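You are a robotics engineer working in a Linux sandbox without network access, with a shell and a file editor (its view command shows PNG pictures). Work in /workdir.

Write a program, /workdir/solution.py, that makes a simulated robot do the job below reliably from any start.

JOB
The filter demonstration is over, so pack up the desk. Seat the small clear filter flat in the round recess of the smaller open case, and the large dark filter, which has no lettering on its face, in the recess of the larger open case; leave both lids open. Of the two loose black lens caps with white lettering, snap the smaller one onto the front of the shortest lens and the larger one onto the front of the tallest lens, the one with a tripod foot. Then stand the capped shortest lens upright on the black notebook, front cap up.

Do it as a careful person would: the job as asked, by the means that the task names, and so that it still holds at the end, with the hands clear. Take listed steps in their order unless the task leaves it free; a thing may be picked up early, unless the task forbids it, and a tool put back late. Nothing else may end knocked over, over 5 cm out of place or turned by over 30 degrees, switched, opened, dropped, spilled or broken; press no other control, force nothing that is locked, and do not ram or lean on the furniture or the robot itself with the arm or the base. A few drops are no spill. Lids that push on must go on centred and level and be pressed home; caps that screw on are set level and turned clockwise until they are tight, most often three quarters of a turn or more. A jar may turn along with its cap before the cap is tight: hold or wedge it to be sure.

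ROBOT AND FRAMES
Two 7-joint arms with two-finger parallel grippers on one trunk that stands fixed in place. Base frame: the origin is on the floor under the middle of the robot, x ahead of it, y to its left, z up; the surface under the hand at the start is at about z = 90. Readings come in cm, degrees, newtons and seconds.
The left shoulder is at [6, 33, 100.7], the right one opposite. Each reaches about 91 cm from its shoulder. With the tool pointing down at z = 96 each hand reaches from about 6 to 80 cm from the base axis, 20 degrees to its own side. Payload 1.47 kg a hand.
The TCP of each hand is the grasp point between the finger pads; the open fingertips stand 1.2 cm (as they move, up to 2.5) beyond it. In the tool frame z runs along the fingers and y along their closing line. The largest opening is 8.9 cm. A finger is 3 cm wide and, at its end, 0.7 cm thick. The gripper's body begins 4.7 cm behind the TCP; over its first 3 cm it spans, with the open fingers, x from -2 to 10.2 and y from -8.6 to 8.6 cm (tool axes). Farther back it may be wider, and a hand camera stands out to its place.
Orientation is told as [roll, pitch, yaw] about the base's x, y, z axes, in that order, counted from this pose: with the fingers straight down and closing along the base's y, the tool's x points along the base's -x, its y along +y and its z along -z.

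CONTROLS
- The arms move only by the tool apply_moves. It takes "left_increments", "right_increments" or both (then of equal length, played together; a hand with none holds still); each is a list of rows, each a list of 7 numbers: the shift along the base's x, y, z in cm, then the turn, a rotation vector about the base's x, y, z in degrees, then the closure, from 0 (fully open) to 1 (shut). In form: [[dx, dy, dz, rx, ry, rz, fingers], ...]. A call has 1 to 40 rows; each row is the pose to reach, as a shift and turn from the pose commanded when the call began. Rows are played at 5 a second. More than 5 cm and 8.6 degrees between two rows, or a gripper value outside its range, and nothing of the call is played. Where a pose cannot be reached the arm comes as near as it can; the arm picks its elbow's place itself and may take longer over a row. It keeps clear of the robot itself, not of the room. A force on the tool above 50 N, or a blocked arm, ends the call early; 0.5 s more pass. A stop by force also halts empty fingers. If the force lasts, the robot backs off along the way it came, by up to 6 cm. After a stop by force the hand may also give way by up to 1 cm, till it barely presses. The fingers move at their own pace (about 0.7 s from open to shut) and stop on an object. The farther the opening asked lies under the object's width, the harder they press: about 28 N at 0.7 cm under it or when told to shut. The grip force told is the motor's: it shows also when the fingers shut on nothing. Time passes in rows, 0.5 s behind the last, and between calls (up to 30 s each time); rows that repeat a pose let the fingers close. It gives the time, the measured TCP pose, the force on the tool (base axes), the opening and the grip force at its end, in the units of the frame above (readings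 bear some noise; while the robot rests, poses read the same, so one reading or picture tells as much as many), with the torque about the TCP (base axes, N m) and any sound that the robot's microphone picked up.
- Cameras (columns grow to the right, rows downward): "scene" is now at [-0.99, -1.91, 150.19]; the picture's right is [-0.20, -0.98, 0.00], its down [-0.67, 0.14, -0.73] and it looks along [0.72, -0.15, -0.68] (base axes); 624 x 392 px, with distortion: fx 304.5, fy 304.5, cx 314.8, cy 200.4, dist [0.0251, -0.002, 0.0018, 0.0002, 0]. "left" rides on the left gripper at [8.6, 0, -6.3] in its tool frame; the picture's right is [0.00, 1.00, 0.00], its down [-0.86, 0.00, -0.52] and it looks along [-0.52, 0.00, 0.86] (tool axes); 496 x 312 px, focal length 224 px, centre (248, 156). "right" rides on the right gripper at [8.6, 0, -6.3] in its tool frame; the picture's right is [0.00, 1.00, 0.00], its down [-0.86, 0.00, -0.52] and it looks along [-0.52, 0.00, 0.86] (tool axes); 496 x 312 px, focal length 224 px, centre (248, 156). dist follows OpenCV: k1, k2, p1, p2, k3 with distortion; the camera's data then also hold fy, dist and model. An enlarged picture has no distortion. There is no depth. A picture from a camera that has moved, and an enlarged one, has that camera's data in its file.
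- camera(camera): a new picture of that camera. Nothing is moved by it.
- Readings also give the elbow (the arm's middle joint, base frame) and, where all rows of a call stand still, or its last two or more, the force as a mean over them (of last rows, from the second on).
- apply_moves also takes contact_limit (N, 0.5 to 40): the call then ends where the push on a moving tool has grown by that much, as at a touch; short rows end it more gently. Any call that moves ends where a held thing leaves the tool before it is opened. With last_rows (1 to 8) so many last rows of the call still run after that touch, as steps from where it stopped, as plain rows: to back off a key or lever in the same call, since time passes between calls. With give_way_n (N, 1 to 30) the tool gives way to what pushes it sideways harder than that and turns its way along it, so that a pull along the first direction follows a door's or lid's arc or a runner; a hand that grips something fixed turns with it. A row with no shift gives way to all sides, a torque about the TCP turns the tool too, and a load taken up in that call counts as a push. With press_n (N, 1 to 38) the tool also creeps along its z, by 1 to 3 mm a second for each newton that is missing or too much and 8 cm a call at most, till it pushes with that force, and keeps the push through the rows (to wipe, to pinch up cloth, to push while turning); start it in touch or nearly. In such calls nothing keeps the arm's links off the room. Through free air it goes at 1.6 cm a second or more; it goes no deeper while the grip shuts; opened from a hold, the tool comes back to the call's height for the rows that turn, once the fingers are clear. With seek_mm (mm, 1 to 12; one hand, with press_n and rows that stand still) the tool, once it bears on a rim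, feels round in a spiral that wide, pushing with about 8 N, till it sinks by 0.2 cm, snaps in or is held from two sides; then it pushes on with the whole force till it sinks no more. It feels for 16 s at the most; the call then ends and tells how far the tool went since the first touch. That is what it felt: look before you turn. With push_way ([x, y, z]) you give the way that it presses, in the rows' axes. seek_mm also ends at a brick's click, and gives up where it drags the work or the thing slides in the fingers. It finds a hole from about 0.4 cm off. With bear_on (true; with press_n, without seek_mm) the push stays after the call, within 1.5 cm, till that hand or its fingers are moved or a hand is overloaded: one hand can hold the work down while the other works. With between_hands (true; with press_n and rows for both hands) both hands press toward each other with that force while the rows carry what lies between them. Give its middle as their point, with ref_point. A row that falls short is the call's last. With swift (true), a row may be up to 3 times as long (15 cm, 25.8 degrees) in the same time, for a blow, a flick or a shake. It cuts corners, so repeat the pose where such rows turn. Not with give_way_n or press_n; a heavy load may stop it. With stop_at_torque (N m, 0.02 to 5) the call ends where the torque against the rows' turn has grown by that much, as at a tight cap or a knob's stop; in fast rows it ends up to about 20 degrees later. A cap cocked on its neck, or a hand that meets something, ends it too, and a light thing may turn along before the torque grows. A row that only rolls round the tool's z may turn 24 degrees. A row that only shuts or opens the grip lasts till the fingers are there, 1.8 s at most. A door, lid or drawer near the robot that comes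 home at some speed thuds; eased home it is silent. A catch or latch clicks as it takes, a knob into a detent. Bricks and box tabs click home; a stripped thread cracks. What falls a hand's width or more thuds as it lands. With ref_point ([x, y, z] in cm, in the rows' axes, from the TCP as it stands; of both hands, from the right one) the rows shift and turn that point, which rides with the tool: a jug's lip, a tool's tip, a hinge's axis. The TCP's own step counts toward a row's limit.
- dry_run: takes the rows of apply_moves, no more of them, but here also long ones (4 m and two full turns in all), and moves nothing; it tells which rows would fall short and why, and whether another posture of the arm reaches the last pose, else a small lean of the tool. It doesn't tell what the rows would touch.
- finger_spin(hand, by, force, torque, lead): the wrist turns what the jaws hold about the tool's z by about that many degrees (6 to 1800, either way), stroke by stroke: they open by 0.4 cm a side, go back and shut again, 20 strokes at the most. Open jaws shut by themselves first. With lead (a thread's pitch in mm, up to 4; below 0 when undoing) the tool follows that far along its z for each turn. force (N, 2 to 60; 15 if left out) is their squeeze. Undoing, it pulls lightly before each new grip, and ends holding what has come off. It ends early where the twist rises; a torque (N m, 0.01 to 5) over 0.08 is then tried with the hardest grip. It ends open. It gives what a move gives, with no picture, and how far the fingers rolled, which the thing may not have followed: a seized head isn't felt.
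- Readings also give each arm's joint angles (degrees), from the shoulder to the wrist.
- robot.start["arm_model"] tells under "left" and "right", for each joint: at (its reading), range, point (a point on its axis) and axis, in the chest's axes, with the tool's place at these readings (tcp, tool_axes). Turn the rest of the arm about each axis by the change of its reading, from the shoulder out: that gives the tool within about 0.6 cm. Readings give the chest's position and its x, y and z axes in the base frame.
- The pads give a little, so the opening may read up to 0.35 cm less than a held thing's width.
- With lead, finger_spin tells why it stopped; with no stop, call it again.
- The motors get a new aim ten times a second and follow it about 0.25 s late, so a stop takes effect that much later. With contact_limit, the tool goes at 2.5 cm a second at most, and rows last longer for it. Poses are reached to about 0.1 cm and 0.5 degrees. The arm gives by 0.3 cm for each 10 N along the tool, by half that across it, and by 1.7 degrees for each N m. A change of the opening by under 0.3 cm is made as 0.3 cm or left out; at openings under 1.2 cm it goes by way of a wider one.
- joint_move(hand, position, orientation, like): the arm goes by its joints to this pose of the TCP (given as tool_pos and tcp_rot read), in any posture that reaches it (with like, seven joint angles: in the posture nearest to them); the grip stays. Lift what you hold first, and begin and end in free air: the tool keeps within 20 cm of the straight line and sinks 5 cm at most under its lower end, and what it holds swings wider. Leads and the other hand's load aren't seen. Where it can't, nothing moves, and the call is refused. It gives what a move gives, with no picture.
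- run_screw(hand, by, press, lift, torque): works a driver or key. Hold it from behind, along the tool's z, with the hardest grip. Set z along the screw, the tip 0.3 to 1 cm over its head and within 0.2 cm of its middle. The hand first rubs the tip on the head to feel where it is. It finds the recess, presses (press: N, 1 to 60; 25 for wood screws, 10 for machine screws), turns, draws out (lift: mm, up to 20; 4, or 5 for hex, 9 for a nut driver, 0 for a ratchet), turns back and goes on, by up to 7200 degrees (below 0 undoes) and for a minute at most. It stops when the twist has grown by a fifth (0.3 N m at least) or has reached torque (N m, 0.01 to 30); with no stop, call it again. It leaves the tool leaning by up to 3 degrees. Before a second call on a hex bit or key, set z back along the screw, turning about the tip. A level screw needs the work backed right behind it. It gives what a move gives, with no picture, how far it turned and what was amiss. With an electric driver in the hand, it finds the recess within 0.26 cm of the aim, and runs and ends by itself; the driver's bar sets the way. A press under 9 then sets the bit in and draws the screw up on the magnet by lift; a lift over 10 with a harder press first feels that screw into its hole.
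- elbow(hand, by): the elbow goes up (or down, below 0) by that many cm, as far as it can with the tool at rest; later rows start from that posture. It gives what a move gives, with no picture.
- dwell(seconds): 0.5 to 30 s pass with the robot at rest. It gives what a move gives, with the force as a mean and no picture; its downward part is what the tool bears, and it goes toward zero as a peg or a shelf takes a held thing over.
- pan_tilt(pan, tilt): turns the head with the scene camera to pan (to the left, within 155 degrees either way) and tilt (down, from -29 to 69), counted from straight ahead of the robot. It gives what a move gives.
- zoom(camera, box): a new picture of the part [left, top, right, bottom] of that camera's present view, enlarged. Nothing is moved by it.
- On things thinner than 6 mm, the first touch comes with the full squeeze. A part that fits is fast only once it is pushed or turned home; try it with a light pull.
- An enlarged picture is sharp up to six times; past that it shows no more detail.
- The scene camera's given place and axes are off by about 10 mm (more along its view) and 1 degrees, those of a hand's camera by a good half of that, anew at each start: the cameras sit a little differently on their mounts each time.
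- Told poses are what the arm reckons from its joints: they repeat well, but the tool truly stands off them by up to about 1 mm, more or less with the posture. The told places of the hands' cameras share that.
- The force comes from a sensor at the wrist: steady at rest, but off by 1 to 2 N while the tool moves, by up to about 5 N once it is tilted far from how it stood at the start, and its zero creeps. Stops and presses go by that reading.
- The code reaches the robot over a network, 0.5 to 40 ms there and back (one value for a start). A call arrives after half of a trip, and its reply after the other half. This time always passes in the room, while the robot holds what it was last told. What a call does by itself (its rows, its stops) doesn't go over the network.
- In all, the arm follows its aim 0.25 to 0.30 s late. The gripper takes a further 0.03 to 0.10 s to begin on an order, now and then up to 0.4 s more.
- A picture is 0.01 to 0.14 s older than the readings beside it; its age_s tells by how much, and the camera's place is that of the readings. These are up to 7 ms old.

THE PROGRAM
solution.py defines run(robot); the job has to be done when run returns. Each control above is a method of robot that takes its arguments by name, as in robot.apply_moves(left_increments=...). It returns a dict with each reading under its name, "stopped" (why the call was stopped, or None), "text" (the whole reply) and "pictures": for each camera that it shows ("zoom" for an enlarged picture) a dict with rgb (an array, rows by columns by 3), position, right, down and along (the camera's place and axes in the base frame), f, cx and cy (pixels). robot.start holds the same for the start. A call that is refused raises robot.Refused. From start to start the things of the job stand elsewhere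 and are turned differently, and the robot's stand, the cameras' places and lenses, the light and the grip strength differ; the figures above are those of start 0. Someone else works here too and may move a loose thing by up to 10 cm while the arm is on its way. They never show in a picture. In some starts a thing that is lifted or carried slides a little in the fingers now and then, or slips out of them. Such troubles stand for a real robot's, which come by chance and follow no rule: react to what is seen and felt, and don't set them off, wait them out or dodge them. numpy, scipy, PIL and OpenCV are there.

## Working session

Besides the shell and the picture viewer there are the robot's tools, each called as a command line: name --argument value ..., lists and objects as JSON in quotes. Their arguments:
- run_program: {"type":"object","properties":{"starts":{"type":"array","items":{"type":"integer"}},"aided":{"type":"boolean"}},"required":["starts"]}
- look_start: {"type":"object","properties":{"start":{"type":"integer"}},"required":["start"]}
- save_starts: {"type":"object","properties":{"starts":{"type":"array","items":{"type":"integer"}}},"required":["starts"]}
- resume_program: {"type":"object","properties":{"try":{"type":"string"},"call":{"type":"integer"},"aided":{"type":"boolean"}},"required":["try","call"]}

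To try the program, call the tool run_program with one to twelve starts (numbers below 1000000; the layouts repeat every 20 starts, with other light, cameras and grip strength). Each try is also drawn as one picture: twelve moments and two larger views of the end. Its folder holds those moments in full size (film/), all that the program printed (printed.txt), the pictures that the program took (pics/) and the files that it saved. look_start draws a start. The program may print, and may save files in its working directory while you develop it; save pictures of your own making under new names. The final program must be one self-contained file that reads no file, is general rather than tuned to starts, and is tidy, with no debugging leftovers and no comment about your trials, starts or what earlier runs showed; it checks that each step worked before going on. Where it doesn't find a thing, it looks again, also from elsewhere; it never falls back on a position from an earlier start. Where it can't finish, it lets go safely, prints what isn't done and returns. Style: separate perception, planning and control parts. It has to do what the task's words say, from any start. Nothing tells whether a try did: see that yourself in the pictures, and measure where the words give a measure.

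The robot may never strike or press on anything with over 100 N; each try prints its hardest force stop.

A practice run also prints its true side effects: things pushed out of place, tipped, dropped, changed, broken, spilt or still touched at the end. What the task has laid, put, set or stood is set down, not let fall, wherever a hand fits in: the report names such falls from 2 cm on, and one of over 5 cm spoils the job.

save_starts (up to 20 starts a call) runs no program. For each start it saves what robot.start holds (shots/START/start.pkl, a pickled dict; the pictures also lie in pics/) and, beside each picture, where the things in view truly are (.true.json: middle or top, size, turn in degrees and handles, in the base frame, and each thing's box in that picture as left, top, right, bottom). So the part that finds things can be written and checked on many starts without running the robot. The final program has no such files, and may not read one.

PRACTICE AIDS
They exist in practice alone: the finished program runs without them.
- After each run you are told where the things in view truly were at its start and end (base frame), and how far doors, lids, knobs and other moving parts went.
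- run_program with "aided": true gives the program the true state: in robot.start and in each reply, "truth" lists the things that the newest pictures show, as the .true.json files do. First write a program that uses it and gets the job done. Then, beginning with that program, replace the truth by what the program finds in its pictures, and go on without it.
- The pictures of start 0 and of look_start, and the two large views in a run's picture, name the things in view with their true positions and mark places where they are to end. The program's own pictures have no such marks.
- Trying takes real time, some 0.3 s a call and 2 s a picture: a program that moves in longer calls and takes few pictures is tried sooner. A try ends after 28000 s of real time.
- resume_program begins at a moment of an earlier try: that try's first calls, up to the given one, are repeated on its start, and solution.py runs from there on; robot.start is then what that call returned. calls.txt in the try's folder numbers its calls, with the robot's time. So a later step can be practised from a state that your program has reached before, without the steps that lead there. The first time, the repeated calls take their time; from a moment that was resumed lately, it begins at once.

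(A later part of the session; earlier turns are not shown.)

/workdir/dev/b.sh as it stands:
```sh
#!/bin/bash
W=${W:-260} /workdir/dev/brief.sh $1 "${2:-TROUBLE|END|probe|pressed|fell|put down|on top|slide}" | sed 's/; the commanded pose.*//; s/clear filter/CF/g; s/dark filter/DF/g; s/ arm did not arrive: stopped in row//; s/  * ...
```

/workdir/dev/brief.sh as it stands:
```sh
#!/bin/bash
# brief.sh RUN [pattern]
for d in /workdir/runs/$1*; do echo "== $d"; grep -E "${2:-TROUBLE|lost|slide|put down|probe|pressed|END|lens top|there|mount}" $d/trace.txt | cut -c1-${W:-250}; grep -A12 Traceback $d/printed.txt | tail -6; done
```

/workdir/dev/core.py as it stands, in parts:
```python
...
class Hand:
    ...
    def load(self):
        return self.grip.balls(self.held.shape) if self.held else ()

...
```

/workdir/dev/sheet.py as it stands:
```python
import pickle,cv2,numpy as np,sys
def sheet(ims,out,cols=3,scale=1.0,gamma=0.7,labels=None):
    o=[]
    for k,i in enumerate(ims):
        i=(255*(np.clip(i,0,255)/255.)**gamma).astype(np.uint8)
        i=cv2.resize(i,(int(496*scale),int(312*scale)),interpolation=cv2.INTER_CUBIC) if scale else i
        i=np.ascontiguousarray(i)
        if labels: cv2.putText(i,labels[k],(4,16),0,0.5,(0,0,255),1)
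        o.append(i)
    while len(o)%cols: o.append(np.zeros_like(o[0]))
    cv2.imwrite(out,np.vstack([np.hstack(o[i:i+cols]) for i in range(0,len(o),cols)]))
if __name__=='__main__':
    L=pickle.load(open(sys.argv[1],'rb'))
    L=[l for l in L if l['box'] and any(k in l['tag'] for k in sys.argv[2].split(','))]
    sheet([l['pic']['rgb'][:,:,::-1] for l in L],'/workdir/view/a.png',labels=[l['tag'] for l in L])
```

```bash
cd /workdir; dev/b.sh 039 'TROUBLE|END|probe|pressed|fell|lens top|on top'; grep -h "touch down" runs/039*/trace.txt | cut -d' ' -f5- | tr '\n' ';' | cut -c1-2500
```

```text
== 039_start80
340s #41 probe CF 0.63 0.96 0.04
349s #41 TROUBLE the CF did not lie flat in its recess
491s #52 probe CF 0.62 0.93 0.02
617s #60 probe DF 0.64 0.97 -0.01
728s #68 pressed small cap [43.2 -26.0 t0 z96.1 y-88.0] 20 snap None 0.11 short lens [43.2 -26.0 t0 z90.8 y-90.0]
856s #76 pressed large cap [47.1 15.0 t0 z112.0 y-90.0] 17 snap None 0.14 tall lens [47.1 15.0 t0 z90.8 y-90.0]
921s #82 lens top 0.31
921s #82 TROUBLE the short lens does not stand capped on the notebook
932s #84 on top short lens [47.3 -43.0 t0 z92.1 y-95.0] notebook [ 47.35554754 -42.93217901 97.22114766]
1035s #93 lens top 0.32
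1035s #93 TROUBLE the short lens does not stand capped on the notebook
1046s #95 on top short lens [47.3 -43.3 t0 z92.1 y-95.0] notebook [ 47.29648365 -43.23207602 97.22114766]
1150s #104 lens top 0.32
1150s #104 TROUBLE the short lens does not stand capped on the notebook
1161s #106 on top short lens [47.4 -43.1 t0 z92.1 y-94.0] notebook [ 47.47140998 -43.02292279 97.22114766]
1264s #115 lens top 0.34
1264s #115 TROUBLE the short lens does not stand capped on the notebook
1275s #117 on top short lens [47.2 -43.3 t0 z92.1 y-94.0] notebook [ 47.26964544 -43.22901362 97.22114766]
1377s #126 lens top 0.32
1377s #126 TROUBLE the short lens does not stand capped on the notebook
1389s #128 on top short lens [47.5 -43.0 t0 z92.1 y-94.0] notebook [ 47.48996612 -42.938339 97.22114766]
1492s #137 lens top 0.32
1492s #137 TROUBLE the short lens does not stand capped on the notebook
1502s #139 on top short lens [47.3 -43.3 t0 z92.1 y-94.0] notebook [ 47.34126424 -43.20929049 97.22114766]
1604s #148 lens top 0.31
1604s #148 TROUBLE the short lens does not stand capped on the notebook
1616s #150 on top short lens [47.4 -43.1 t0 z92.1 y-94.0] notebook [ 47.43242484 -43.02253187 97.22114766]
1724s #159 lens top 0.31
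1724s #159 TROUBLE the short lens does not stand capped on the notebook
END CF: [-0.1 0.1 0.3] t0/0 z[90.3, 91.0] | DF: [0. 0. 0.1] t0/0 z[90.3, 90.8] | small cap: [0. 0. 2.9] t0/0 z[97.4, 98.2] | large cap: [ 0. 0. 10.9] t0/0 z[112.0, 112.7] | short lens: [ 0.2 -0.3 4.3] t0/0 z[92.1, 97.6]
== 039_start81
399s #48 probe CF 0.38 0.69 0.02
496s #56 probe DF 0.36 0.74 0.04
611s #64 pressed small cap [53.2 -10.9 t0 z96.1 y-93.0] 20 snap None 0.10 short lens [53.2 -10.9 t0 z90.8 y-90.0]
737s #72 pressed large cap [57.0 30.0 t0 z112.0 y-89.0] 20 snap None 0.10 tall lens [57.0 30.0 t0 z90.8 y-90.0]
806s #78 lens top 0.14
END CF: [0. 0. 0.3] t0/0 z[90.3, 91.0] | DF: [-0.1 -0.1 0.1] t0/0 z[90.3, 90.8] | small cap: [0. 0. 2.9] t0/0 z[97.4, 98.2] | large cap: [ 0. 0. 10.8] t0/0 z[112.0, 112.7] | short lens: [0.4 0. 4.3] t0/0 z[92.1, 97.6]
== 039_start82
335s #41 probe CF 0.33 0.74 0.12
343s #41 TROUBLE the CF did not lie flat in its recess
470s #52 probe CF 0.36 0.65 0.00
568s #60 probe DF 0.38 0.77 0.05
690s #68 pressed small cap [48.0 -10.9 t0 z96.1 y-92.0] 23 snap None 0.24 short lens [48.0 -10.9 t0 z90.8 y-90.0]
807s #76 pressed large cap [52.1 30.0 t0 z112.0 y-89.0] 20 snap None 0.13 tall lens [52.1 30.0 t0 z90.8 y-90.0]
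871s #82 lens top 0.06
END CF: [-0.1 0.1 0.3] t0/0 z[90.3, 91.0] | DF: [ 0. -0.1 0.1] t0/0 z[90.3, 90.8] | small cap: [0. 0. 2.9] t0/0 z[97.4, 98.2] | large cap: [ 0. 0. 10.8] t0/0 z[112.0, 112.7] | short lens: [ 0.3 -0.3 4.3] t0/0 z[92.1, 97.6]
== 039_start83
392s #52 TROUBLE the fingers missed the CF
510s #63 probe CF 0.35 0.67 0.03
606s #71 probe DF 0.33 0.73 0.06
726s #79 pressed small cap [53.1 -5.8 t0 z96.1 y-93.0] 20 snap None 0.10 short lens [53.1 -5.8 t0 z90.8 y-90.0]
845s #87 pressed large cap [57.1 35.0 t0 z112.0 y-90.0] 20 snap None 0.12 tall lens [57.1 35.0 t0 z90.8 y-90.0]
910s #93 lens top 0.07
END CF: [0. 0. 0.3] t0/0 z[90.3, 91.0] | DF: [0. 0. 0.1] t0/0 z[90.3, 90.8] | small cap: [0. 0. 2.9] t0/0 z[97.4, 98.2] | large cap: [ 0. 0. 10.8] t0/0 z[112.0, 112.7] | short lens: [0.2 0. 4.3] t0/0 z[92.1, 97.6]
== 039_start84
350s #41 probe CF 0.39 0.71 0.03
455s #49 probe DF 0.36 0.75 0.06
560s #57 pressed small cap [43.2 -21.2 t0 z96.1 y-91.0] 20 snap None 0.14 short lens [43.2 -21.2 t0 z90.8 y-90.0]
682s #65 pressed large cap [47.0 20.0 t0 z112.0 y-82.0] 20 snap None 0.11 tall lens [47.0 20.0 t0 z90.8 y-90.0]
748s #71 lens top 0.14
END CF: [0. 0. 0.3] t0/0 z[90.3, 91.0] | DF: [0.1 0.1 0.1] t0/0 z[90.3, 90.8] | small cap: [0. 0. 2.9] t0/0 z[97.4, 98.2] | large cap: [ 0. 0. 10.8] t0/0 z[112.0, 112.7] | short lens: [0.4 0. 4.3] t0/0 z[92.1, 97.6]
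== 039_start96
601s #71 TROUBLE the right 8 (right hand): the held thing left the tool
601s #71 fell CF [50.8 -2.5 t5 z90.9 y40.0] [55.2 1.4 90. ] [55.2 1.4 96.5]
611s #73 on top CF [50.8 -2.5 t5 z90.9 y40.0] large case None
632s #75 on top CF [50.8 -2.5 t5 z90.9 y40.0] small case None
665s #80 TROUBLE the left 2 (left hand): the held thing left the tool
665s #80 fell CF [50.1 -3.2 t21 z89.6 y42.0] [50.7 -2.5 90. ] [50.6 -2.6 94.5]
677s #82 on top CF [50.1 -3.2 t22 z89.6 y42.0] large case None
955s #112 TROUBLE the left 5 (left hand): the held thing left the tool
955s #112 fell CF [44.7 -11.1 t0 z90.0 y91.0] [51.1 -5.3 90. ] [51.1 -5.3 96.5]
977s #114 on top CF [44.7 -11.1 t0 z90.0 y91.0] large case None
1131s #129 probe CF 0.17 0.50 0.04
1202s #136 TROUBLE the right 7 (right hand): the held thing left the tool
1202s #136 fell DF [38.0 -4.2 t0 z90.0 y-61.0] [46.2 -7.1 90. ] [46.2 -7.1 96.1]
1213s #138 on top DF [38.0 -4.2 t0 z90.0 y-61.0] large case None
1424s #161 probe DF 0.42 0.79 0.03
1533s #169 pressed small cap [48.1 -21.0 t0 z96.1 y-91.0] 20 snap None 0.10 short lens [48.1 -21.0 t0 z90.8 y-90.0]
1664s #177 pressed large cap [52.0 20.0 t0 z112.0 y-84.0] 20 snap None 0.10 tall lens [52.0 20.0 t0 z90.8 y-90.0]
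1732s #183 lens top 0.18
END CF: [ 0.2 -0.1 0.3] t1/0 z[90.3, 91.2] | DF: [0. 0.1 0.1] t0/0 z[90.3, 90.8] | small cap: [0. 0. 2.9] t0/0 z[97.4, 98.2] | large cap: [ 0. 0. 10.8] t0/0 z[112.0, 112.7] | short lens: [ 0.2 -0.1 4.3] t0/0 z[92.1, 97.6]
0.64 0.63 0.00;0.96 0.96 0.00;0.61 0.62 0.04;0.93 0.93 0.04;0.69 0.64 -0.01;1.03 0.97 -0.05;0.45 0.44 -0.02;0.19 0.19 0.02;0.31 0.31 0.02;0.32 0.32 0.02;0.32 0.32 0.02;0.34 0.34 0.02;0.32 0.32 0.02;0.32 0.32 -0.02;0.31 0.31 0.02;0.31 0.31 0.02;0.39 0.38 -0.03;0.70 0.69 -0.04;0.36 0.36 -0.00;0.74 0.74 0.00;0.31 0.30 0.02;0.18 0.17 -0.06;0.14 0.14 0.02;0.34 0.33 -0.01;0.74 0.74 0.00;0.36 0.36 -0.01;0.66 0.65 0.00;0.39 0.38 -0.02;0.78 0.77 -0.01;0.33 0.32 -0.01;0.21 0.20 0.02;0.06 0.06 0.02;0.36 0.35 -0.01;0.67 0.67 -0.01;0.34 0.33 -0.00;0.74 0.73 0.00;0.15 0.15 -0.03;0.18 0.17 0.02;0.07 0.07 0.02;0.39 0.39 0.00;0.72 0.71 -0.04;0.35 0.36 0.03;0.76 0.75 0.03;0.29 0.28 0.02;0.20 0.19 -0.06;0.14 0.14 0.02;0.19 0.17 -0.04;0.52 0.50 -0.04;0.41 0.42 0.03;0.79 0.79 0.02;0.29 0.29 -0.02;0.15 0.15 0.02;0.18 0.18 0.02;
```

```bash
cd /workdir; grep -E "desk felt|desk height|desk touch|mount" runs/039*80/trace.txt | cut -c1-200 | head -20; sed -n '/#127 /,/#131 /p' runs/039*96/trace.txt | grep -v " go \| seen \|recognise" | cut -c1-260 | tail -22; cd dev; python3 - <<'EOF'
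import pickle,numpy as np
L=pickle.load(open('../runs/039_start96/log.pkl','rb'))
last=None
for i,l in enumerate(L):
    t=l['T'].get('58mm UV filter'); c=l['T'].get('58mm UV filter case')
    s=(t['centre'],t['tilt'],t['foot_top_z'],c.get('centre'),c.get('top'),c['tilt'])
    if i>120 and s!=last: print(i,round(l['read']['time_s']),s)
    last=s
EOF
```

```text
42s #2 desk felt [51. -3. 93.] -0.12
59s #2 desk felt [35. -3. 93.] -0.08
59s #2 desk height 89.90
83s #8 mount [ 0.175 -0.689  0.157 -0.002 -0.004 -0.001] large case [49.0 -13.0 t0 z90.0 y90.0] (-0.05,0.02,90.22 t0.2 s1.00 v1.00)
121s #15 mount [ 0.183 -0.228  0.768  0.009 -0.    -0.001] large case [49.0 -13.0 t0 z90.0 y90.0] (-0.05,-0.02,90.22 t0.2 s0.99 v1.00)
283s #40 desk touch 0.25
436s #51 desk touch 0.25
539s #59 desk touch 0.22
670s #67 desk touch 0.20
786s #75 desk touch 0.05
1067s #128 confirmed clear filter [44.7 -11.1 t0 z90.0 y91.0] (-0.02,0.05,90.02 t0.0 s1.00 v1.00)
1072s #128 settled 0 [0.02 0.03 0.01]
1076s #128 desk touch 0.06
1077s #128 settled 0 [ 0.01 -0.06 -0.02]
1079s #128 gripped clear filter right 5.72 27.3
1080s #128    true-grip [-0.04  0.04  0.09] tilt 0
1084s #129 confirmed small case [63.7 6.8 t5 z90.0 y-15.0] (-0.06,0.14,90.78 t5.0 s1.00 v0.67)
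1086s #129    true-grip [-0.06  0.05  0.09] tilt 5
1087s #129 settled 1 [ 0.03 -0.04  0.01]
1090s #129 settled 0 [ 0.03 -0.04 -0.02]
1095s #129 settled 0 [ 0.03 -0.02  0.02]
1099s #129 settled 0 [-0.01 -0.04 -0.  ]
1104s #129 settled 0 [0.06 0.02 0.02]
1108s #129 settled 0 [ 0.01 -0.02  0.05]
1112s #129 touches clear filter [[-0.03, 0.02, -0.03], [-0.04, -0.12, -0.04], [0.17, 0.01, -0.12], [0.01, 0.11, -0.05], [-0.09, -0.0, -0.05]] -> [ 0.17  0.01 -0.12]
1112s #129 settled 1 [-0.02 -0.01  0.06]
1115s #129 settled 2 [-0.   -0.   -0.02]
1119s #129 settled 0 [-0.04 -0.01  0.  ]
1123s #129 touch down 0.19 0.17 -0.04
1127s #129 settled 0 [ 0.02 -0.01  0.06]
1129s #129 touch down 0.52 0.50 -0.04
1131s #129 probe clear filter 0.17 0.50 0.04Traceback (most recent call last):
  File "<stdin>", line 6, in <module>
KeyError: 'tilt'
```

```bash
cd /workdir; grep -E "slide|measured (small|large) case|TROUBLE" runs/039*96/trace.txt | cut -c1-200 ; cd dev; python3 - <<'EOF'
import pickle,numpy as np
L=pickle.load(open('../runs/039_start96/log.pkl','rb'))
last=None
for i,l in enumerate(L):
    t=l['T'].get('58mm UV filter'); c=l['T'].get('58mm UV filter case')
    s=(t['centre'],t.get('tilt'),t.get('foot_top_z'),c.get('centre'),c.get('top'),c.get('tilt'))
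    if i>120 and s!=last: print(i,round(l['read']['time_s']),s)
    last=s
EOF
```

```text
292s #39 measured small case [62.5 2.9 t5 z90.0 y-16.0] (-0.01,0.06,90.77 t4.7 s0.96 v1.00) (-0.14,-0.01,90.32 t0.0 s0.29 v1.00)
314s #42 measured large case [54.0 -8.1 t5 z90.0 y90.0] (-0.08,0.14,90.97 t5.3 s1.00 v1.00) (-0.20,0.04,90.32 t0.0 s0.52 v1.00)
314s #42 slide small case [62.5 2.9 t5 z90.0 y-16.0] [1.6 3.9 0. ] 1.51 left (merit 4.10 yaw 152 lean 0)
369s #46 measured small case [64.0 6.8 t5 z90.0 y-15.0] (0.03,-0.00,90.76 t4.8 s0.97 v1.00) (-0.11,-0.08,90.32 t0.0 s0.31 v1.00)
386s #49 measured large case [55.6 -4.4 t5 z90.0 y90.0] (0.00,0.06,90.93 t5.2 s1.00 v1.00) (-0.15,-0.02,90.31 t0.0 s0.21 v1.00)
386s #49 slide small case [64.0 6.8 t5 z90.0 y-15.0] [ 1.1 -1.1  0. ] 0.47 left (merit 4.11 yaw 156 lean 0)
425s #53 measured small case [65.0 5.7 t5 z90.0 y-15.0] (0.05,0.04,90.77 t4.9 s0.97 v1.00) (-0.09,-0.04,90.31 t0.0 s0.29 v1.00)
442s #56 measured large case [56.6 -5.4 t5 z90.0 y90.0] (-0.02,-0.03,90.96 t5.0 s0.99 v1.00) (-0.17,-0.16,90.31 t0.0 s0.15 v1.00)
442s #56 slide small case [65.0 5.7 t5 z90.0 y-15.0] [ 1.1 -1.1  0. ] 0.47 left (merit 4.07 yaw 155 lean 0)
481s #60 measured small case [66.0 4.6 t5 z90.0 y-15.0] (0.05,0.00,90.77 t4.8 s0.97 v1.00) (-0.09,-0.07,90.31 t0.0 s0.26 v1.00)
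505s #63 measured large case [57.6 -6.6 t5 z90.0 y90.0] (-0.02,0.13,90.96 t5.2 s1.00 v1.00) (-0.14,0.03,90.32 t0.0 s0.52 v1.00)
505s #63 slide small case [66.0 4.6 t5 z90.0 y-15.0] [-2.1  2.1  0. ] 0.66 left (merit 4.02 yaw 155 lean 0)
557s #67 measured small case [63.9 6.8 t5 z90.0 y-15.0] (0.04,-0.02,90.75 t5.0 s0.99 v1.00) (-0.09,-0.08,90.32 t0.0 s0.36 v1.00)
601s #71 TROUBLE the right arm did not arrive: stopped in row 8 (right hand): the held thing left the tool; the commanded pose is now the measured one
665s #80 TROUBLE the left arm did not arrive: stopped in row 2 (left hand): the held thing left the tool; the commanded pose is now the measured one
779s #93 measured small case [63.9 6.8 t5 z90.0 y-15.0] (0.05,-0.04,90.78 t5.0 s0.97 v1.00) (-0.10,-0.12,90.31 t0.0 s0.26 v1.00)
779s #93 slide small case [63.9 6.8 t5 z90.0 y-15.0] [ 0.6 -1.4  0. ] 0.37 left (merit 4.11 yaw 156 lean 0)
818s #97 measured small case [64.5 5.4 t5 z90.0 y-15.0] (0.00,-0.02,90.74 t4.9 s0.98 v1.00) (-0.12,-0.07,90.32 t0.0 s0.38 v1.00)
818s #97 slide small case [64.5 5.4 t5 z90.0 y-15.0] [ 1.4 -0.6  0. ] 0.38 left (merit 4.08 yaw 155 lean 0)
858s #101 measured small case [65.9 4.7 t5 z90.0 y-16.0] (-0.03,0.04,90.77 t4.9 s0.98 v1.00) (-0.17,-0.03,90.32 t0.0 s0.27 v1.00)
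858s #101 slide small case [65.9 4.7 t5 z90.0 y-16.0] [-2.1  2.1  0. ] 0.63 left (merit 4.03 yaw 155 lean 0)
897s #105 measured small case [63.7 6.8 t5 z90.0 y-15.0] (0.00,0.04,90.77 t4.8 s0.97 v1.00) (-0.14,-0.04,90.31 t0.0 s0.26 v1.00)
915s #108 measured small case [63.7 6.8 t5 z90.0 y-15.0] (0.01,0.04,90.78 t5.0 s0.97 v1.00) (-0.14,-0.04,90.31 t0.0 s0.25 v1.00)
955s #112 TROUBLE the left arm did not arrive: stopped in row 5 (left hand): the held thing left the tool; the commanded pose is now the measured one
1021s #121 measured small case [63.7 6.8 t5 z90.0 y-15.0] (0.00,0.04,90.76 t5.0 s0.93 v1.00) (-0.13,-0.03,90.32 t0.0 s0.33 v1.00)
1039s #124 measured small case [63.7 6.8 t5 z90.0 y-15.0] (-0.00,0.03,90.78 t5.0 s0.98 v1.00) (-0.15,-0.05,90.31 t0.0 s0.28 v1.00)
1150s #132 measured large case [55.3 -8.6 t5 z90.0 y99.0] (-0.03,0.11,90.82 t4.6 s1.00 v1.00) (-0.09,0.03,90.32 t0.0 s0.52 v1.00)
1202s #136 TROUBLE the right arm did not arrive: stopped in row 7 (right hand): the held thing left the tool; the commanded pose is now the measured one
1248s #145 measured large case [55.3 -8.6 t5 z90.0 y99.0] (-0.01,0.10,90.85 t5.2 s1.00 v1.00) (-0.07,0.02,90.32 t0.0 s0.52 v1.00)
1248s #145 slide large case [55.3 -8.6 t5 z90.0 y99.0] [-0. -3.  0.] 2.27 right (merit 4.40 yaw 206 lean 0)
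1288s #149 measured large case [55.1 -11.1 t0 z90.0 y94.0] (0.02,0.15,90.40 t0.7 s0.99 v1.00) (0.01,0.14,90.35 t0.0 s1.00 v1.00)
1288s #149 slide large case [55.1 -11.1 t0 z90.0 y94.0] [ 1.4 -0.6  0. ] 0.50 right (merit 4.40 yaw 204 lean 0)
1325s #153 measured large case [56.4 -11.6 t0 z90.0 y95.0] (-0.03,0.11,90.43 t0.3 s1.00 v1.00) (-0.05,0.09,90.34 t0.0 s1.00 v1.00)
1342s #156 measured large case [56.4 -11.6 t0 z90.0 y95.0] (-0.05,0.12,90.45 t0.3 s1.00 v1.00) (-0.06,0.11,90.34 t0.0 s1.00 v1.00)
128 1084 ([63.5, 4.8, 94.1], 0, [93.7, 94.5], [63.7, 6.8, 90.7], [63.7, 6.8, 90.7], 5)
129 1139 ([63.7, 6.8, 91.1], 5, [90.4, 91.8], [63.6, 6.9, 90.7], [63.6, 6.9, 90.7], 5)
146 1278 ([63.8, 6.8, 90.7], 1, [90.3, 91.2], [63.6, 6.9, 90.4], [63.6, 6.9, 90.3], 0)
```

View /workdir/runs/039_start96/film.png

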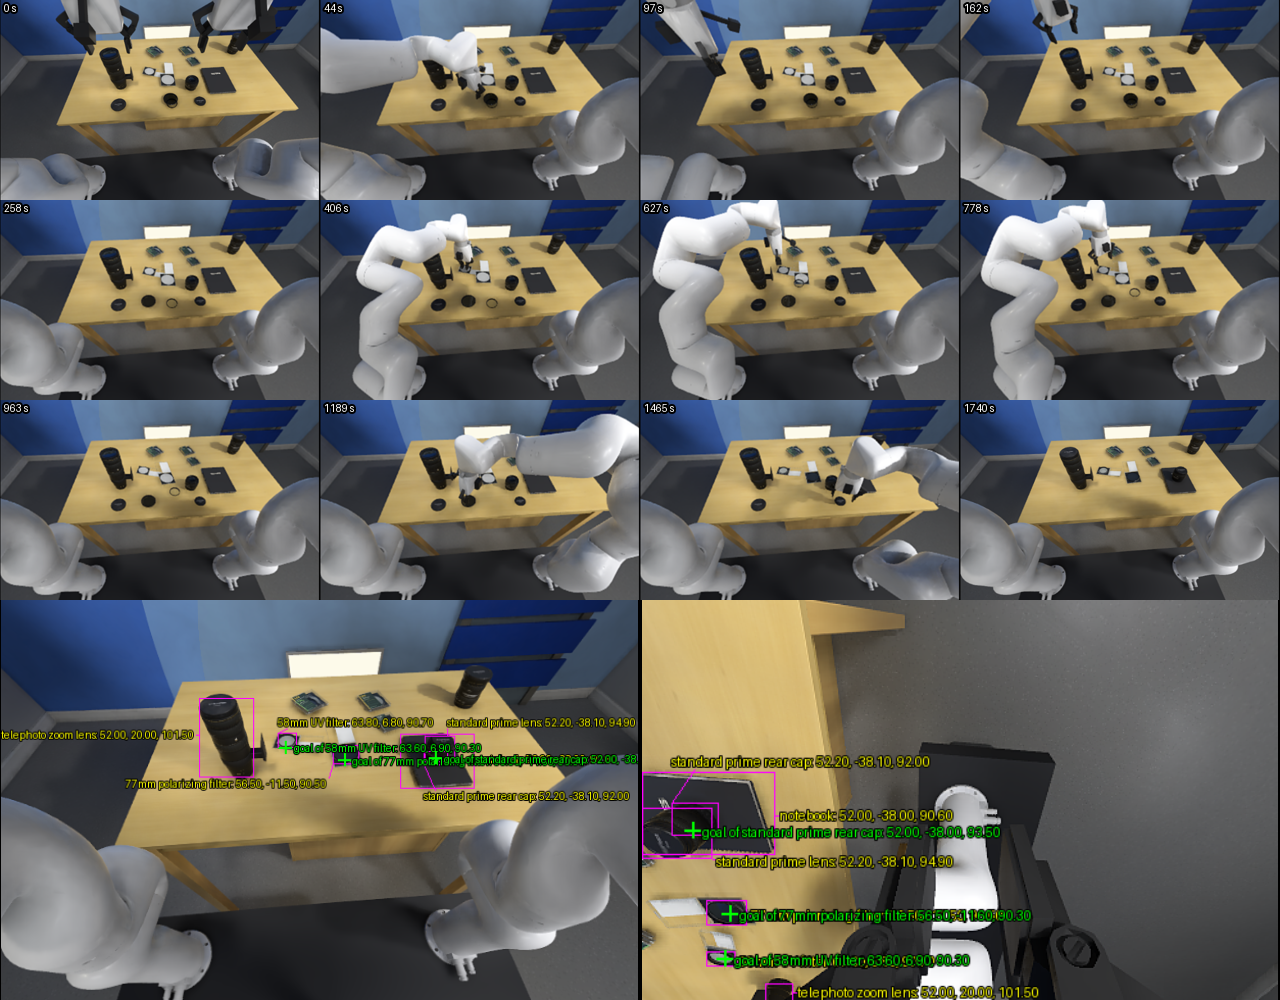

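```bash
cd /workdir/dev; cat show.py | head -60; python3 - <<'EOF'
import pickle,numpy as np,cv2
L=pickle.load(open('../runs/039_start96/log.pkl','rb'))
ims=[cv2.resize(np.asarray(L[i]['pic']['rgb'])[...,::-1],(620,390)) for i in (36,39,43,44)]
cv2.imwrite('../view/a.png',np.vstack([np.hstack(ims[:2]),np.hstack(ims[2:])]))
EOF
```

```text
import sys,glob,pickle; sys.path.insert(0,'/workdir/dev')
from trace_run import *
from sheet import sheet
def load(run): return pickle.load(open(glob.glob(f'/workdir/runs/{run}*/log.pkl')[0],'rb'))
def tool(l):
    h=l['cam']; ax=Rotation.from_euler('xyz',l['read'][h+'_tcp_rot'],degrees=True).as_matrix()@TOOL_DOWN
    up=-ax[:,2]; return Pose(np.array(l['read'][h+'_tool_pos']),bearing(leaning(up).T@-ax[:,0]),up),l['read'][h+'_finger_gap']
def mk(l,err=None):
    m=Mount(l['pic']); m.gains=l.get('gains',m.gains)
    if err is not None: m.error=np.array(err,float)
    v=View(l['pic'],m)
    if l['cam']!='scene': v.cover(finger_hulls(*tool(l)))
    return v
def overlay(v,shape,at,up=UP,reach=.2,k=2):
    im=cv2.resize((255*(v.rgb/255)**.7).astype(np.uint8),None,fx=k,fy=k,interpolation=cv2.INTER_CUBIC)
    e,_=trace(v,shape,at,up,reach)
    if len(e):
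        m=shape.miss(*v.rays(e),at,up)
        for p,d in zip(e,m): cv2.circle(im,tuple(((p+.5)*k).astype(int)),2,(0,255,0) if abs(d)<.06 else (255,0,0) if d>0 else (0,0,255),-1)
    return im
def save(ims,cols=2):
    while len(ims)%cols: ims.append(0*ims[0])
    cv2.imwrite('/workdir/view/a.png',np.vstack([np.hstack(ims[i:i+cols]) for i in range(0,len(ims),cols)])[...,::-1])
def known_desk(l,without=()):
    D=Desk()
    for t in D.things:
        x=l['T'].get(TN.get(t.name))
        if x and t.name not in without:
            c=np.array(x.get('top',x.get('centre')),float); t.at=flat(c)+(90+t.rest_height)*UP; t.doubt=.3
            t.yaw=x['yaw']-(90 if t.kind=='case' else 0)
    return D
def loud(): core.NOTE[0]=lambda *a,level=0: print(*[x.name if isinstance(x,Thing) else f'({x.at.round(2)} t{tilt_of(x.up):.1f} s{x.support:.2f} v{x.seen:.2f})' if isinstance(x,Fit) else x for x in a])
if __name__=='__main__':
    L=load(sys.argv[1]); idx=eval(sys.argv[2]); sheet([L[i-1]['pic']['rgb'][...,::-1] for i in idx],'/workdir/view/a.png',labels=[str(i) for i in idx],cols=3)
```

View /workdir/view/a.png

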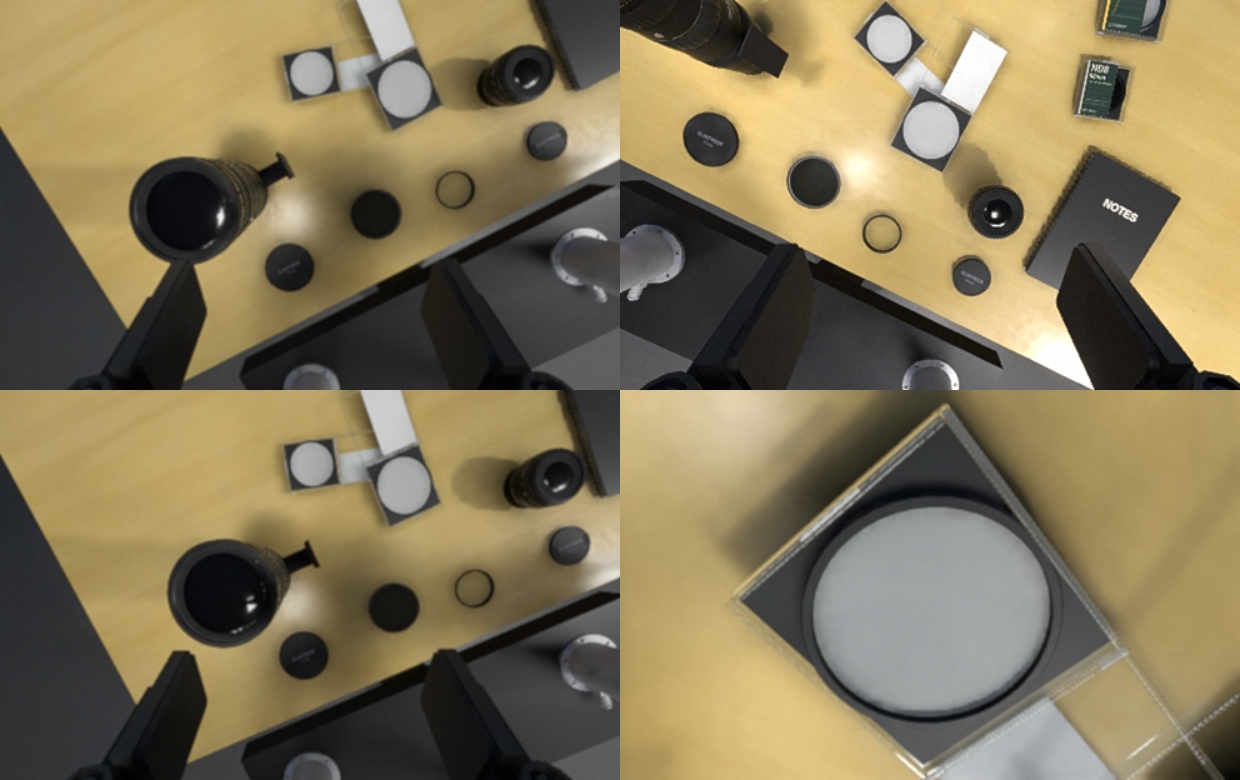

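```bash
cd /workdir; for d in $(ls -d runs/0[23]*_start* | awk -F_start '{m=$2%20; if (m==3||m==7||m==16||m==18||m==19) print $0}' | tail -14); do echo "== $d"; grep -E "slide |END" $d/trace.txt 2>/dev/null | cut -c1-130; grep -E "measured (small|large) case" $d/trace.txt 2>/dev/null | head -2 | cut -c1-110; done
```

```text
== runs/020_start23
157s #35 slide large case [59.0 7.3 t5 z90.0 y90.0] [-1.1 -2.8  0. ] 2.24 left (merit 4.05 yaw 194 lean 0)
END clear filter: [-0.1  0.   0.3] t0/0 z[90.3, 91.0] | dark filter: [ 0.  -0.1  0.1] t0/0 z[90.3, 90.8] | small cap: [0.  0.  2.9
141s #32 measured small case [59.4 16.4 t0 z90.0 y-141.0] (0.10,-0.03,90.45 t0.5 s1.00 v1.00) (0.12,-0.02,90.3
157s #35 measured large case [59.0 7.3 t5 z90.0 y90.0] (0.13,-0.06,91.00 t5.5 s1.00 v1.00) (0.18,-0.20,90.31 t
== runs/021_start47
END clear filter: [-32.8  -7.6  -0.4] t0/5 z[90.0, 90.7] | dark filter: [-14.9   0.1  -0.4] t0/3 z[90.0, 90.5] | small cap: [-11. 
187s #34 measured small case [72.5 11.3 t5 z90.0 y-43.0] (0.07,0.06,90.76 t1.8 s0.64 v1.00) (0.01,-0.02,90.34 
== runs/023_start47
240s #37 slide small case [72.5 11.3 t5 z90.0 y-43.0] [0. 3. 0.] 8.02 left (merit 3.68 yaw 202 lean 15)
303s #44 slide small case [72.5 14.2 t0 z90.0 y-42.0] [-1.1  1.1  0. ] 5.33 left (merit 3.65 yaw 214 lean 15)
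END clear filter: [-0.1 -0.1  0.3] t0/0 z[90.3, 91.0] | dark filter: [0.  0.  0.1] t0/0 z[90.3, 90.8] | small cap: [0.  0.  2.9] t
223s #34 measured small case [72.5 11.3 t5 z90.0 y-43.0] (0.08,0.05,90.74 t1.7 s0.72 v1.00) (0.04,-0.02,90.31 
240s #37 measured large case [58.9 -3.1 t3 z90.0 y91.0] (0.07,0.04,90.64 t3.3 s0.96 v1.00) (0.02,0.00,90.31 t0
== runs/024_start56
290s #42 slide small case [62.5 3.0 t5 z90.0 y-16.0] [1.6 3.9 0. ] 1.95 left (merit 4.10 yaw 152 lean 0)
363s #49 slide small case [64.1 6.8 t5 z90.0 y-16.0] [ 0.6 -1.4  0. ] 0.41 left (merit 4.11 yaw 156 lean 0)
425s #56 slide large case [56.1 -5.7 t5 z90.0 y90.0] [-0.  -4.2  0. ] 0.94 right (merit 4.33 yaw 208 lean 0)
494s #63 slide small case [64.6 5.4 t5 z90.0 y-15.0] [-0.6  1.4  0. ] 1.29 left (merit 4.07 yaw 155 lean 0)
END clear filter: [0.1 0.  0.3] t1/0 z[90.3, 91.2] | dark filter: [0.1 0.  0.1] t0/0 z[90.3, 90.8] | small cap: [0.  0.  2.9] t0/0
266s #39 measured small case [62.5 3.0 t5 z90.0 y-16.0] (0.03,0.01,90.79 t4.9 s0.99 v1.00) (-0.08,-0.04,90.35 
290s #42 measured large case [54.0 -8.1 t5 z90.0 y90.0] (-0.04,-0.07,90.94 t5.5 s0.99 v1.00) (-0.16,-0.14,90.3
== runs/024_start59
288s #43 slide small case [62.1 4.4 t5 z90.0 y-55.0] [1.6 3.9 0. ] 2.80 left (merit 4.13 yaw 153 lean 0)
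END clear filter: [-0.1  0.   0.3] t0/0 z[90.3, 91.0] | dark filter: [-0.1  0.   0.1] t0/0 z[90.3, 90.8] | small cap: [0.  0.  2.9
271s #40 measured small case [62.1 4.4 t5 z90.0 y-55.0] (0.04,0.01,90.60 t4.7 s1.00 v1.00) (0.03,-0.02,90.27 t
288s #43 measured large case [48.7 -8.4 t5 z90.0 y92.0] (0.02,-0.02,90.64 t4.5 s1.00 v1.00) (-0.03,-0.03,90.27
== runs/032_start63
END clear filter: [-22.1   0.1  -0.1] t0/0 z[90.0, 90.7] | dark filter: [-15.   -0.3  -0.7] t0/5 z[90.0, 90.5] | small cap: [0.  0
== runs/033_start63
261s #38 slide large case [59.0 7.3 t5 z90.0 y90.0] [-1.1 -2.8  0. ] 2.20 left (merit 4.05 yaw 194 lean 0)
END clear filter: [-0.1  0.   0.3] t0/0 z[90.3, 91.0] | dark filter: [0.  0.  0.1] t0/0 z[90.3, 90.8] | small cap: [0.  0.  2.9] t
244s #35 measured small case [59.4 16.4 t0 z90.0 y-141.0] (0.14,0.05,90.52 t0.2 s1.00 v1.00) (0.13,0.05,90.49 
261s #38 measured large case [59.0 7.3 t5 z90.0 y90.0] (0.18,0.00,91.15 t5.0 s0.99 v1.00) (0.15,-0.03,90.45 t0
== runs/033_start78
264s #37 slide small case [64.4 -5.5 t0 z90.0 y-176.0] [1.6 3.9 0. ] 3.10 right (merit 2.81 yaw 255 lean 0)
324s #44 slide large case [55.8 -9.8 t4 z90.0 y96.0] [-1.6 -3.9  0. ] 3.35 right (merit 4.40 yaw 205 lean 0)
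END clear filter: [0.  0.  0.3] t0/0 z[90.3, 91.0] | dark filter: [-0.1  0.   0.1] t0/0 z[90.3, 90.8] | small cap: [0.  0.  2.9] t
248s #34 measured small case [64.4 -5.5 t0 z90.0 y-176.0] (-0.04,0.01,90.45 t2.1 s0.89 v1.00) (-0.03,0.01,90.3
264s #37 measured large case [54.0 -12.8 t4 z90.0 y91.0] (-0.07,-0.02,90.76 t2.7 s0.89 v1.00) (-0.09,-0.10,90.
== runs/037_start87
263s #38 slide small case [72.5 11.3 t5 z90.0 y-43.0] [0.  4.2 0. ] 8.10 left (merit 3.62 yaw 212 lean 15)
END clear filter: [0.  0.  0.3] t0/0 z[90.3, 91.0] | dark filter: [-0.1 -0.1  0.1] t0/0 z[90.3, 90.8] | small cap: [0.  0.  2.9] t
246s #35 measured small case [72.5 11.3 t5 z90.0 y-43.0] (0.14,0.16,90.82 t0.9 s0.91 v1.00) (0.11,0.08,90.36 t
263s #38 measured large case [58.9 -3.1 t3 z90.0 y91.0] (0.11,0.09,90.77 t3.2 s0.93 v1.00) (0.10,0.09,90.36 t0
== runs/037_start96
306s #43 slide small case [62.5 2.9 t5 z90.0 y-16.0] [1.6 3.9 0. ] 1.51 left (merit 4.10 yaw 152 lean 0)
384s #50 slide small case [64.1 6.8 t5 z90.0 y-16.0] [ 0.6 -1.4  0. ] 0.36 left (merit 4.11 yaw 156 lean 0)
461s #57 slide large case [56.0 -5.7 t5 z90.0 y89.0] [-0.  -4.2  0. ] 0.66 right (merit 4.33 yaw 209 lean 0)
533s #64 slide small case [64.6 5.4 t5 z90.0 y-16.0] [-0.6  1.4  0. ] 1.29 left (merit 4.07 yaw 155 lean 0)
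END clear filter: [0.  0.  0.3] t0/0 z[90.3, 91.0] | dark filter: [0.  0.  0.1] t0/0 z[90.3, 90.8] | small cap: [0.  0.1 3. ] t0/0
281s #40 measured small case [62.5 2.9 t5 z90.0 y-16.0] (-0.00,0.06,90.81 t4.7 s0.96 v1.00) (-0.16,-0.03,90.31
306s #43 measured large case [54.0 -8.1 t5 z90.0 y90.0] (-0.09,0.13,90.96 t5.4 s1.00 v1.00) (-0.19,0.05,90.31 
== runs/037_start99
300s #45 slide small case [62.1 4.4 t5 z90.0 y-55.0] [1.6 3.9 0. ] 2.89 left (merit 4.13 yaw 153 lean 0)
END clear filter: [-0.1  0.1  0.3] t0/0 z[90.3, 91.0] | dark filter: [0.1 0.  0.1] t0/0 z[90.3, 90.8] | small cap: [0.  0.  2.9] t
284s #42 measured small case [62.1 4.4 t5 z90.0 y-55.0] (0.17,0.00,90.80 t4.9 s1.00 v1.00) (0.14,-0.07,90.38 t
300s #45 measured large case [48.7 -8.4 t5 z90.0 y92.0] (0.17,-0.01,90.82 t4.7 s1.00 v1.00) (0.11,-0.08,90.38 
== runs/038_start96
END clear filter: [-25.7 -11.5  -0.4] t0/5 z[90.0, 90.7] | dark filter: [-14.8   0.1   0. ] t0/5 z[90.7, 91.2] | small cap: [0.  0
== runs/039_start83
258s #38 slide large case [59.0 7.3 t5 z90.0 y90.0] [-1.1 -2.8  0. ] 2.27 right (merit 4.01 yaw 217 lean 0)
END clear filter: [0.  0.  0.3] t0/0 z[90.3, 91.0] | dark filter: [0.  0.  0.1] t0/0 z[90.3, 90.8] | small cap: [0.  0.  2.9] t0/0
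242s #35 measured small case [59.4 16.4 t0 z90.0 y-141.0] (0.07,0.01,90.36 t0.7 s0.97 v1.00) (0.06,0.01,90.35 
258s #38 measured large case [59.0 7.3 t5 z90.0 y90.0] (0.10,-0.02,90.93 t5.8 s0.96 v1.00) (0.07,-0.04,90.33 t
== runs/039_start96
314s #42 slide small case [62.5 2.9 t5 z90.0 y-16.0] [1.6 3.9 0. ] 1.51 left (merit 4.10 yaw 152 lean 0)
386s #49 slide small case [64.0 6.8 t5 z90.0 y-15.0] [ 1.1 -1.1  0. ] 0.47 left (merit 4.11 yaw 156 lean 0)
442s #56 slide small case [65.0 5.7 t5 z90.0 y-15.0] [ 1.1 -1.1  0. ] 0.47 left (merit 4.07 yaw 155 lean 0)
505s #63 slide small case [66.0 4.6 t5 z90.0 y-15.0] [-2.1  2.1  0. ] 0.66 left (merit 4.02 yaw 155 lean 0)
779s #93 slide small case [63.9 6.8 t5 z90.0 y-15.0] [ 0.6 -1.4  0. ] 0.37 left (merit 4.11 yaw 156 lean 0)
818s #97 slide small case [64.5 5.4 t5 z90.0 y-15.0] [ 1.4 -0.6  0. ] 0.38 left (merit 4.08 yaw 155 lean 0)
858s #101 slide small case [65.9 4.7 t5 z90.0 y-16.0] [-2.1  2.1  0. ] 0.63 left (merit 4.03 yaw 155 lean 0)
1248s #145 slide large case [55.3 -8.6 t5 z90.0 y99.0] [-0. -3.  0.] 2.27 right (merit 4.40 yaw 206 lean 0)
1288s #149 slide large case [55.1 -11.1 t0 z90.0 y94.0] [ 1.4 -0.6  0. ] 0.50 right (merit 4.40 yaw 204 lean 0)
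END clear filter: [ 0.2 -0.1  0.3] t1/0 z[90.3, 91.2] | dark filter: [0.  0.1 0.1] t0/0 z[90.3, 90.8] | small cap: [0.  0.  2.9] t
292s #39 measured small case [62.5 2.9 t5 z90.0 y-16.0] (-0.01,0.06,90.77 t4.7 s0.96 v1.00) (-0.14,-0.01,90.32
314s #42 measured large case [54.0 -8.1 t5 z90.0 y90.0] (-0.08,0.14,90.97 t5.3 s1.00 v1.00) (-0.20,0.04,90.32 
```

```bash
cd /workdir; cat runs/0[23]*/trace.txt | grep -o "desk touch.*" | awk '{print $3}' | grep -v None | sort -n | awk '{a[NR]=$1} END{print NR, a[1],a[3],a[int(NR*.05)],a[int(NR*.5)],a[int(NR*.95)],a[NR-8],a[NR-6],a[NR-4],a[NR-2],a[NR]}'; cat runs/0[23]*/trace.txt | grep -o "desk height.*" | awk '{print $3}' | sort -n | tr '\n' ' '; grep -h "touches" runs/03[3-9]*/trace.txt | sed 's/.*touches //; s/\[\[.*->//' | awk '{print $1,$2,$NF}' | sort | tr '\n' ';'
```

```text
237 -0.12 -0.10 -0.06 0.01 0.09 0.09 0.11 0.18 0.22 0.25
89.90 89.93 89.94 89.95 89.95 89.96 89.97 89.97 89.97 89.98 89.98 89.98 89.98 89.98 89.98 89.98 89.99 89.99 89.99 89.99 89.99 89.99 89.99 89.99 89.99 90.00 90.00 90.00 90.00 90.00 90.00 90.01 90.01 90.01 90.01 90.01 90.01 90.02 90.02 90.02 90.02 90.03 90.03 90.04 90.05 90.05 90.06 90.06 90.10 90.12 90.66 clear filter -0.01];clear filter -0.02];clear filter -0.04];clear filter -0.12];clear filter -0.15];clear filter 0.01];clear filter 0.01];clear filter 0.01];clear filter 0.02];clear filter 0.02];clear filter 0.02];clear filter 0.03];clear filter 0.03];clear filter 0.04];clear filter 0.04];clear filter 0.05];clear filter 0.07];clear filter 0.26];clear filter 0.28];clear filter ];clear filter ];clear filter ];clear filter ];dark filter -0.01];dark filter -0.04];dark filter -0.05];dark filter -0.06];dark filter 0.01];dark filter 0.01];dark filter 0.02];dark filter 0.03];dark filter 0.03];dark filter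 0.03];dark filter 0.05];dark filter 0.05];dark filter 0.06];dark filter 0.06];dark filter 0.08];dark filter 0.09];dark filter 0.14];dark filter 0.23];dark filter 0.26];dark filter ];dark filter ];large cap 0.08];large cap 0.09];large cap 0.11];large cap 0.12];large cap 0.12];large cap 0.12];large cap 0.13];large cap 0.13];large cap 0.14];large cap 0.15];large cap 0.15];large cap 0.16];large cap 0.16];large cap 0.17];large cap 0.18];large cap 0.18];large cap 0.18];large cap 0.18];large cap 0.19];large cap 0.23];large cap ];small cap 0.08];small cap 0.12];small cap 0.14];small cap 0.15];small cap 0.17];small cap 0.18];small cap 0.21];small cap 0.22];small cap 0.24];small cap 0.26];small cap 0.26];small cap 0.26];small cap 0.27];small cap 0.27];small cap 0.28];small cap 0.28];small cap 0.37];small cap 0.61];small cap ];small cap ];small cap ];small cap ];small cap ];small cap ];
```

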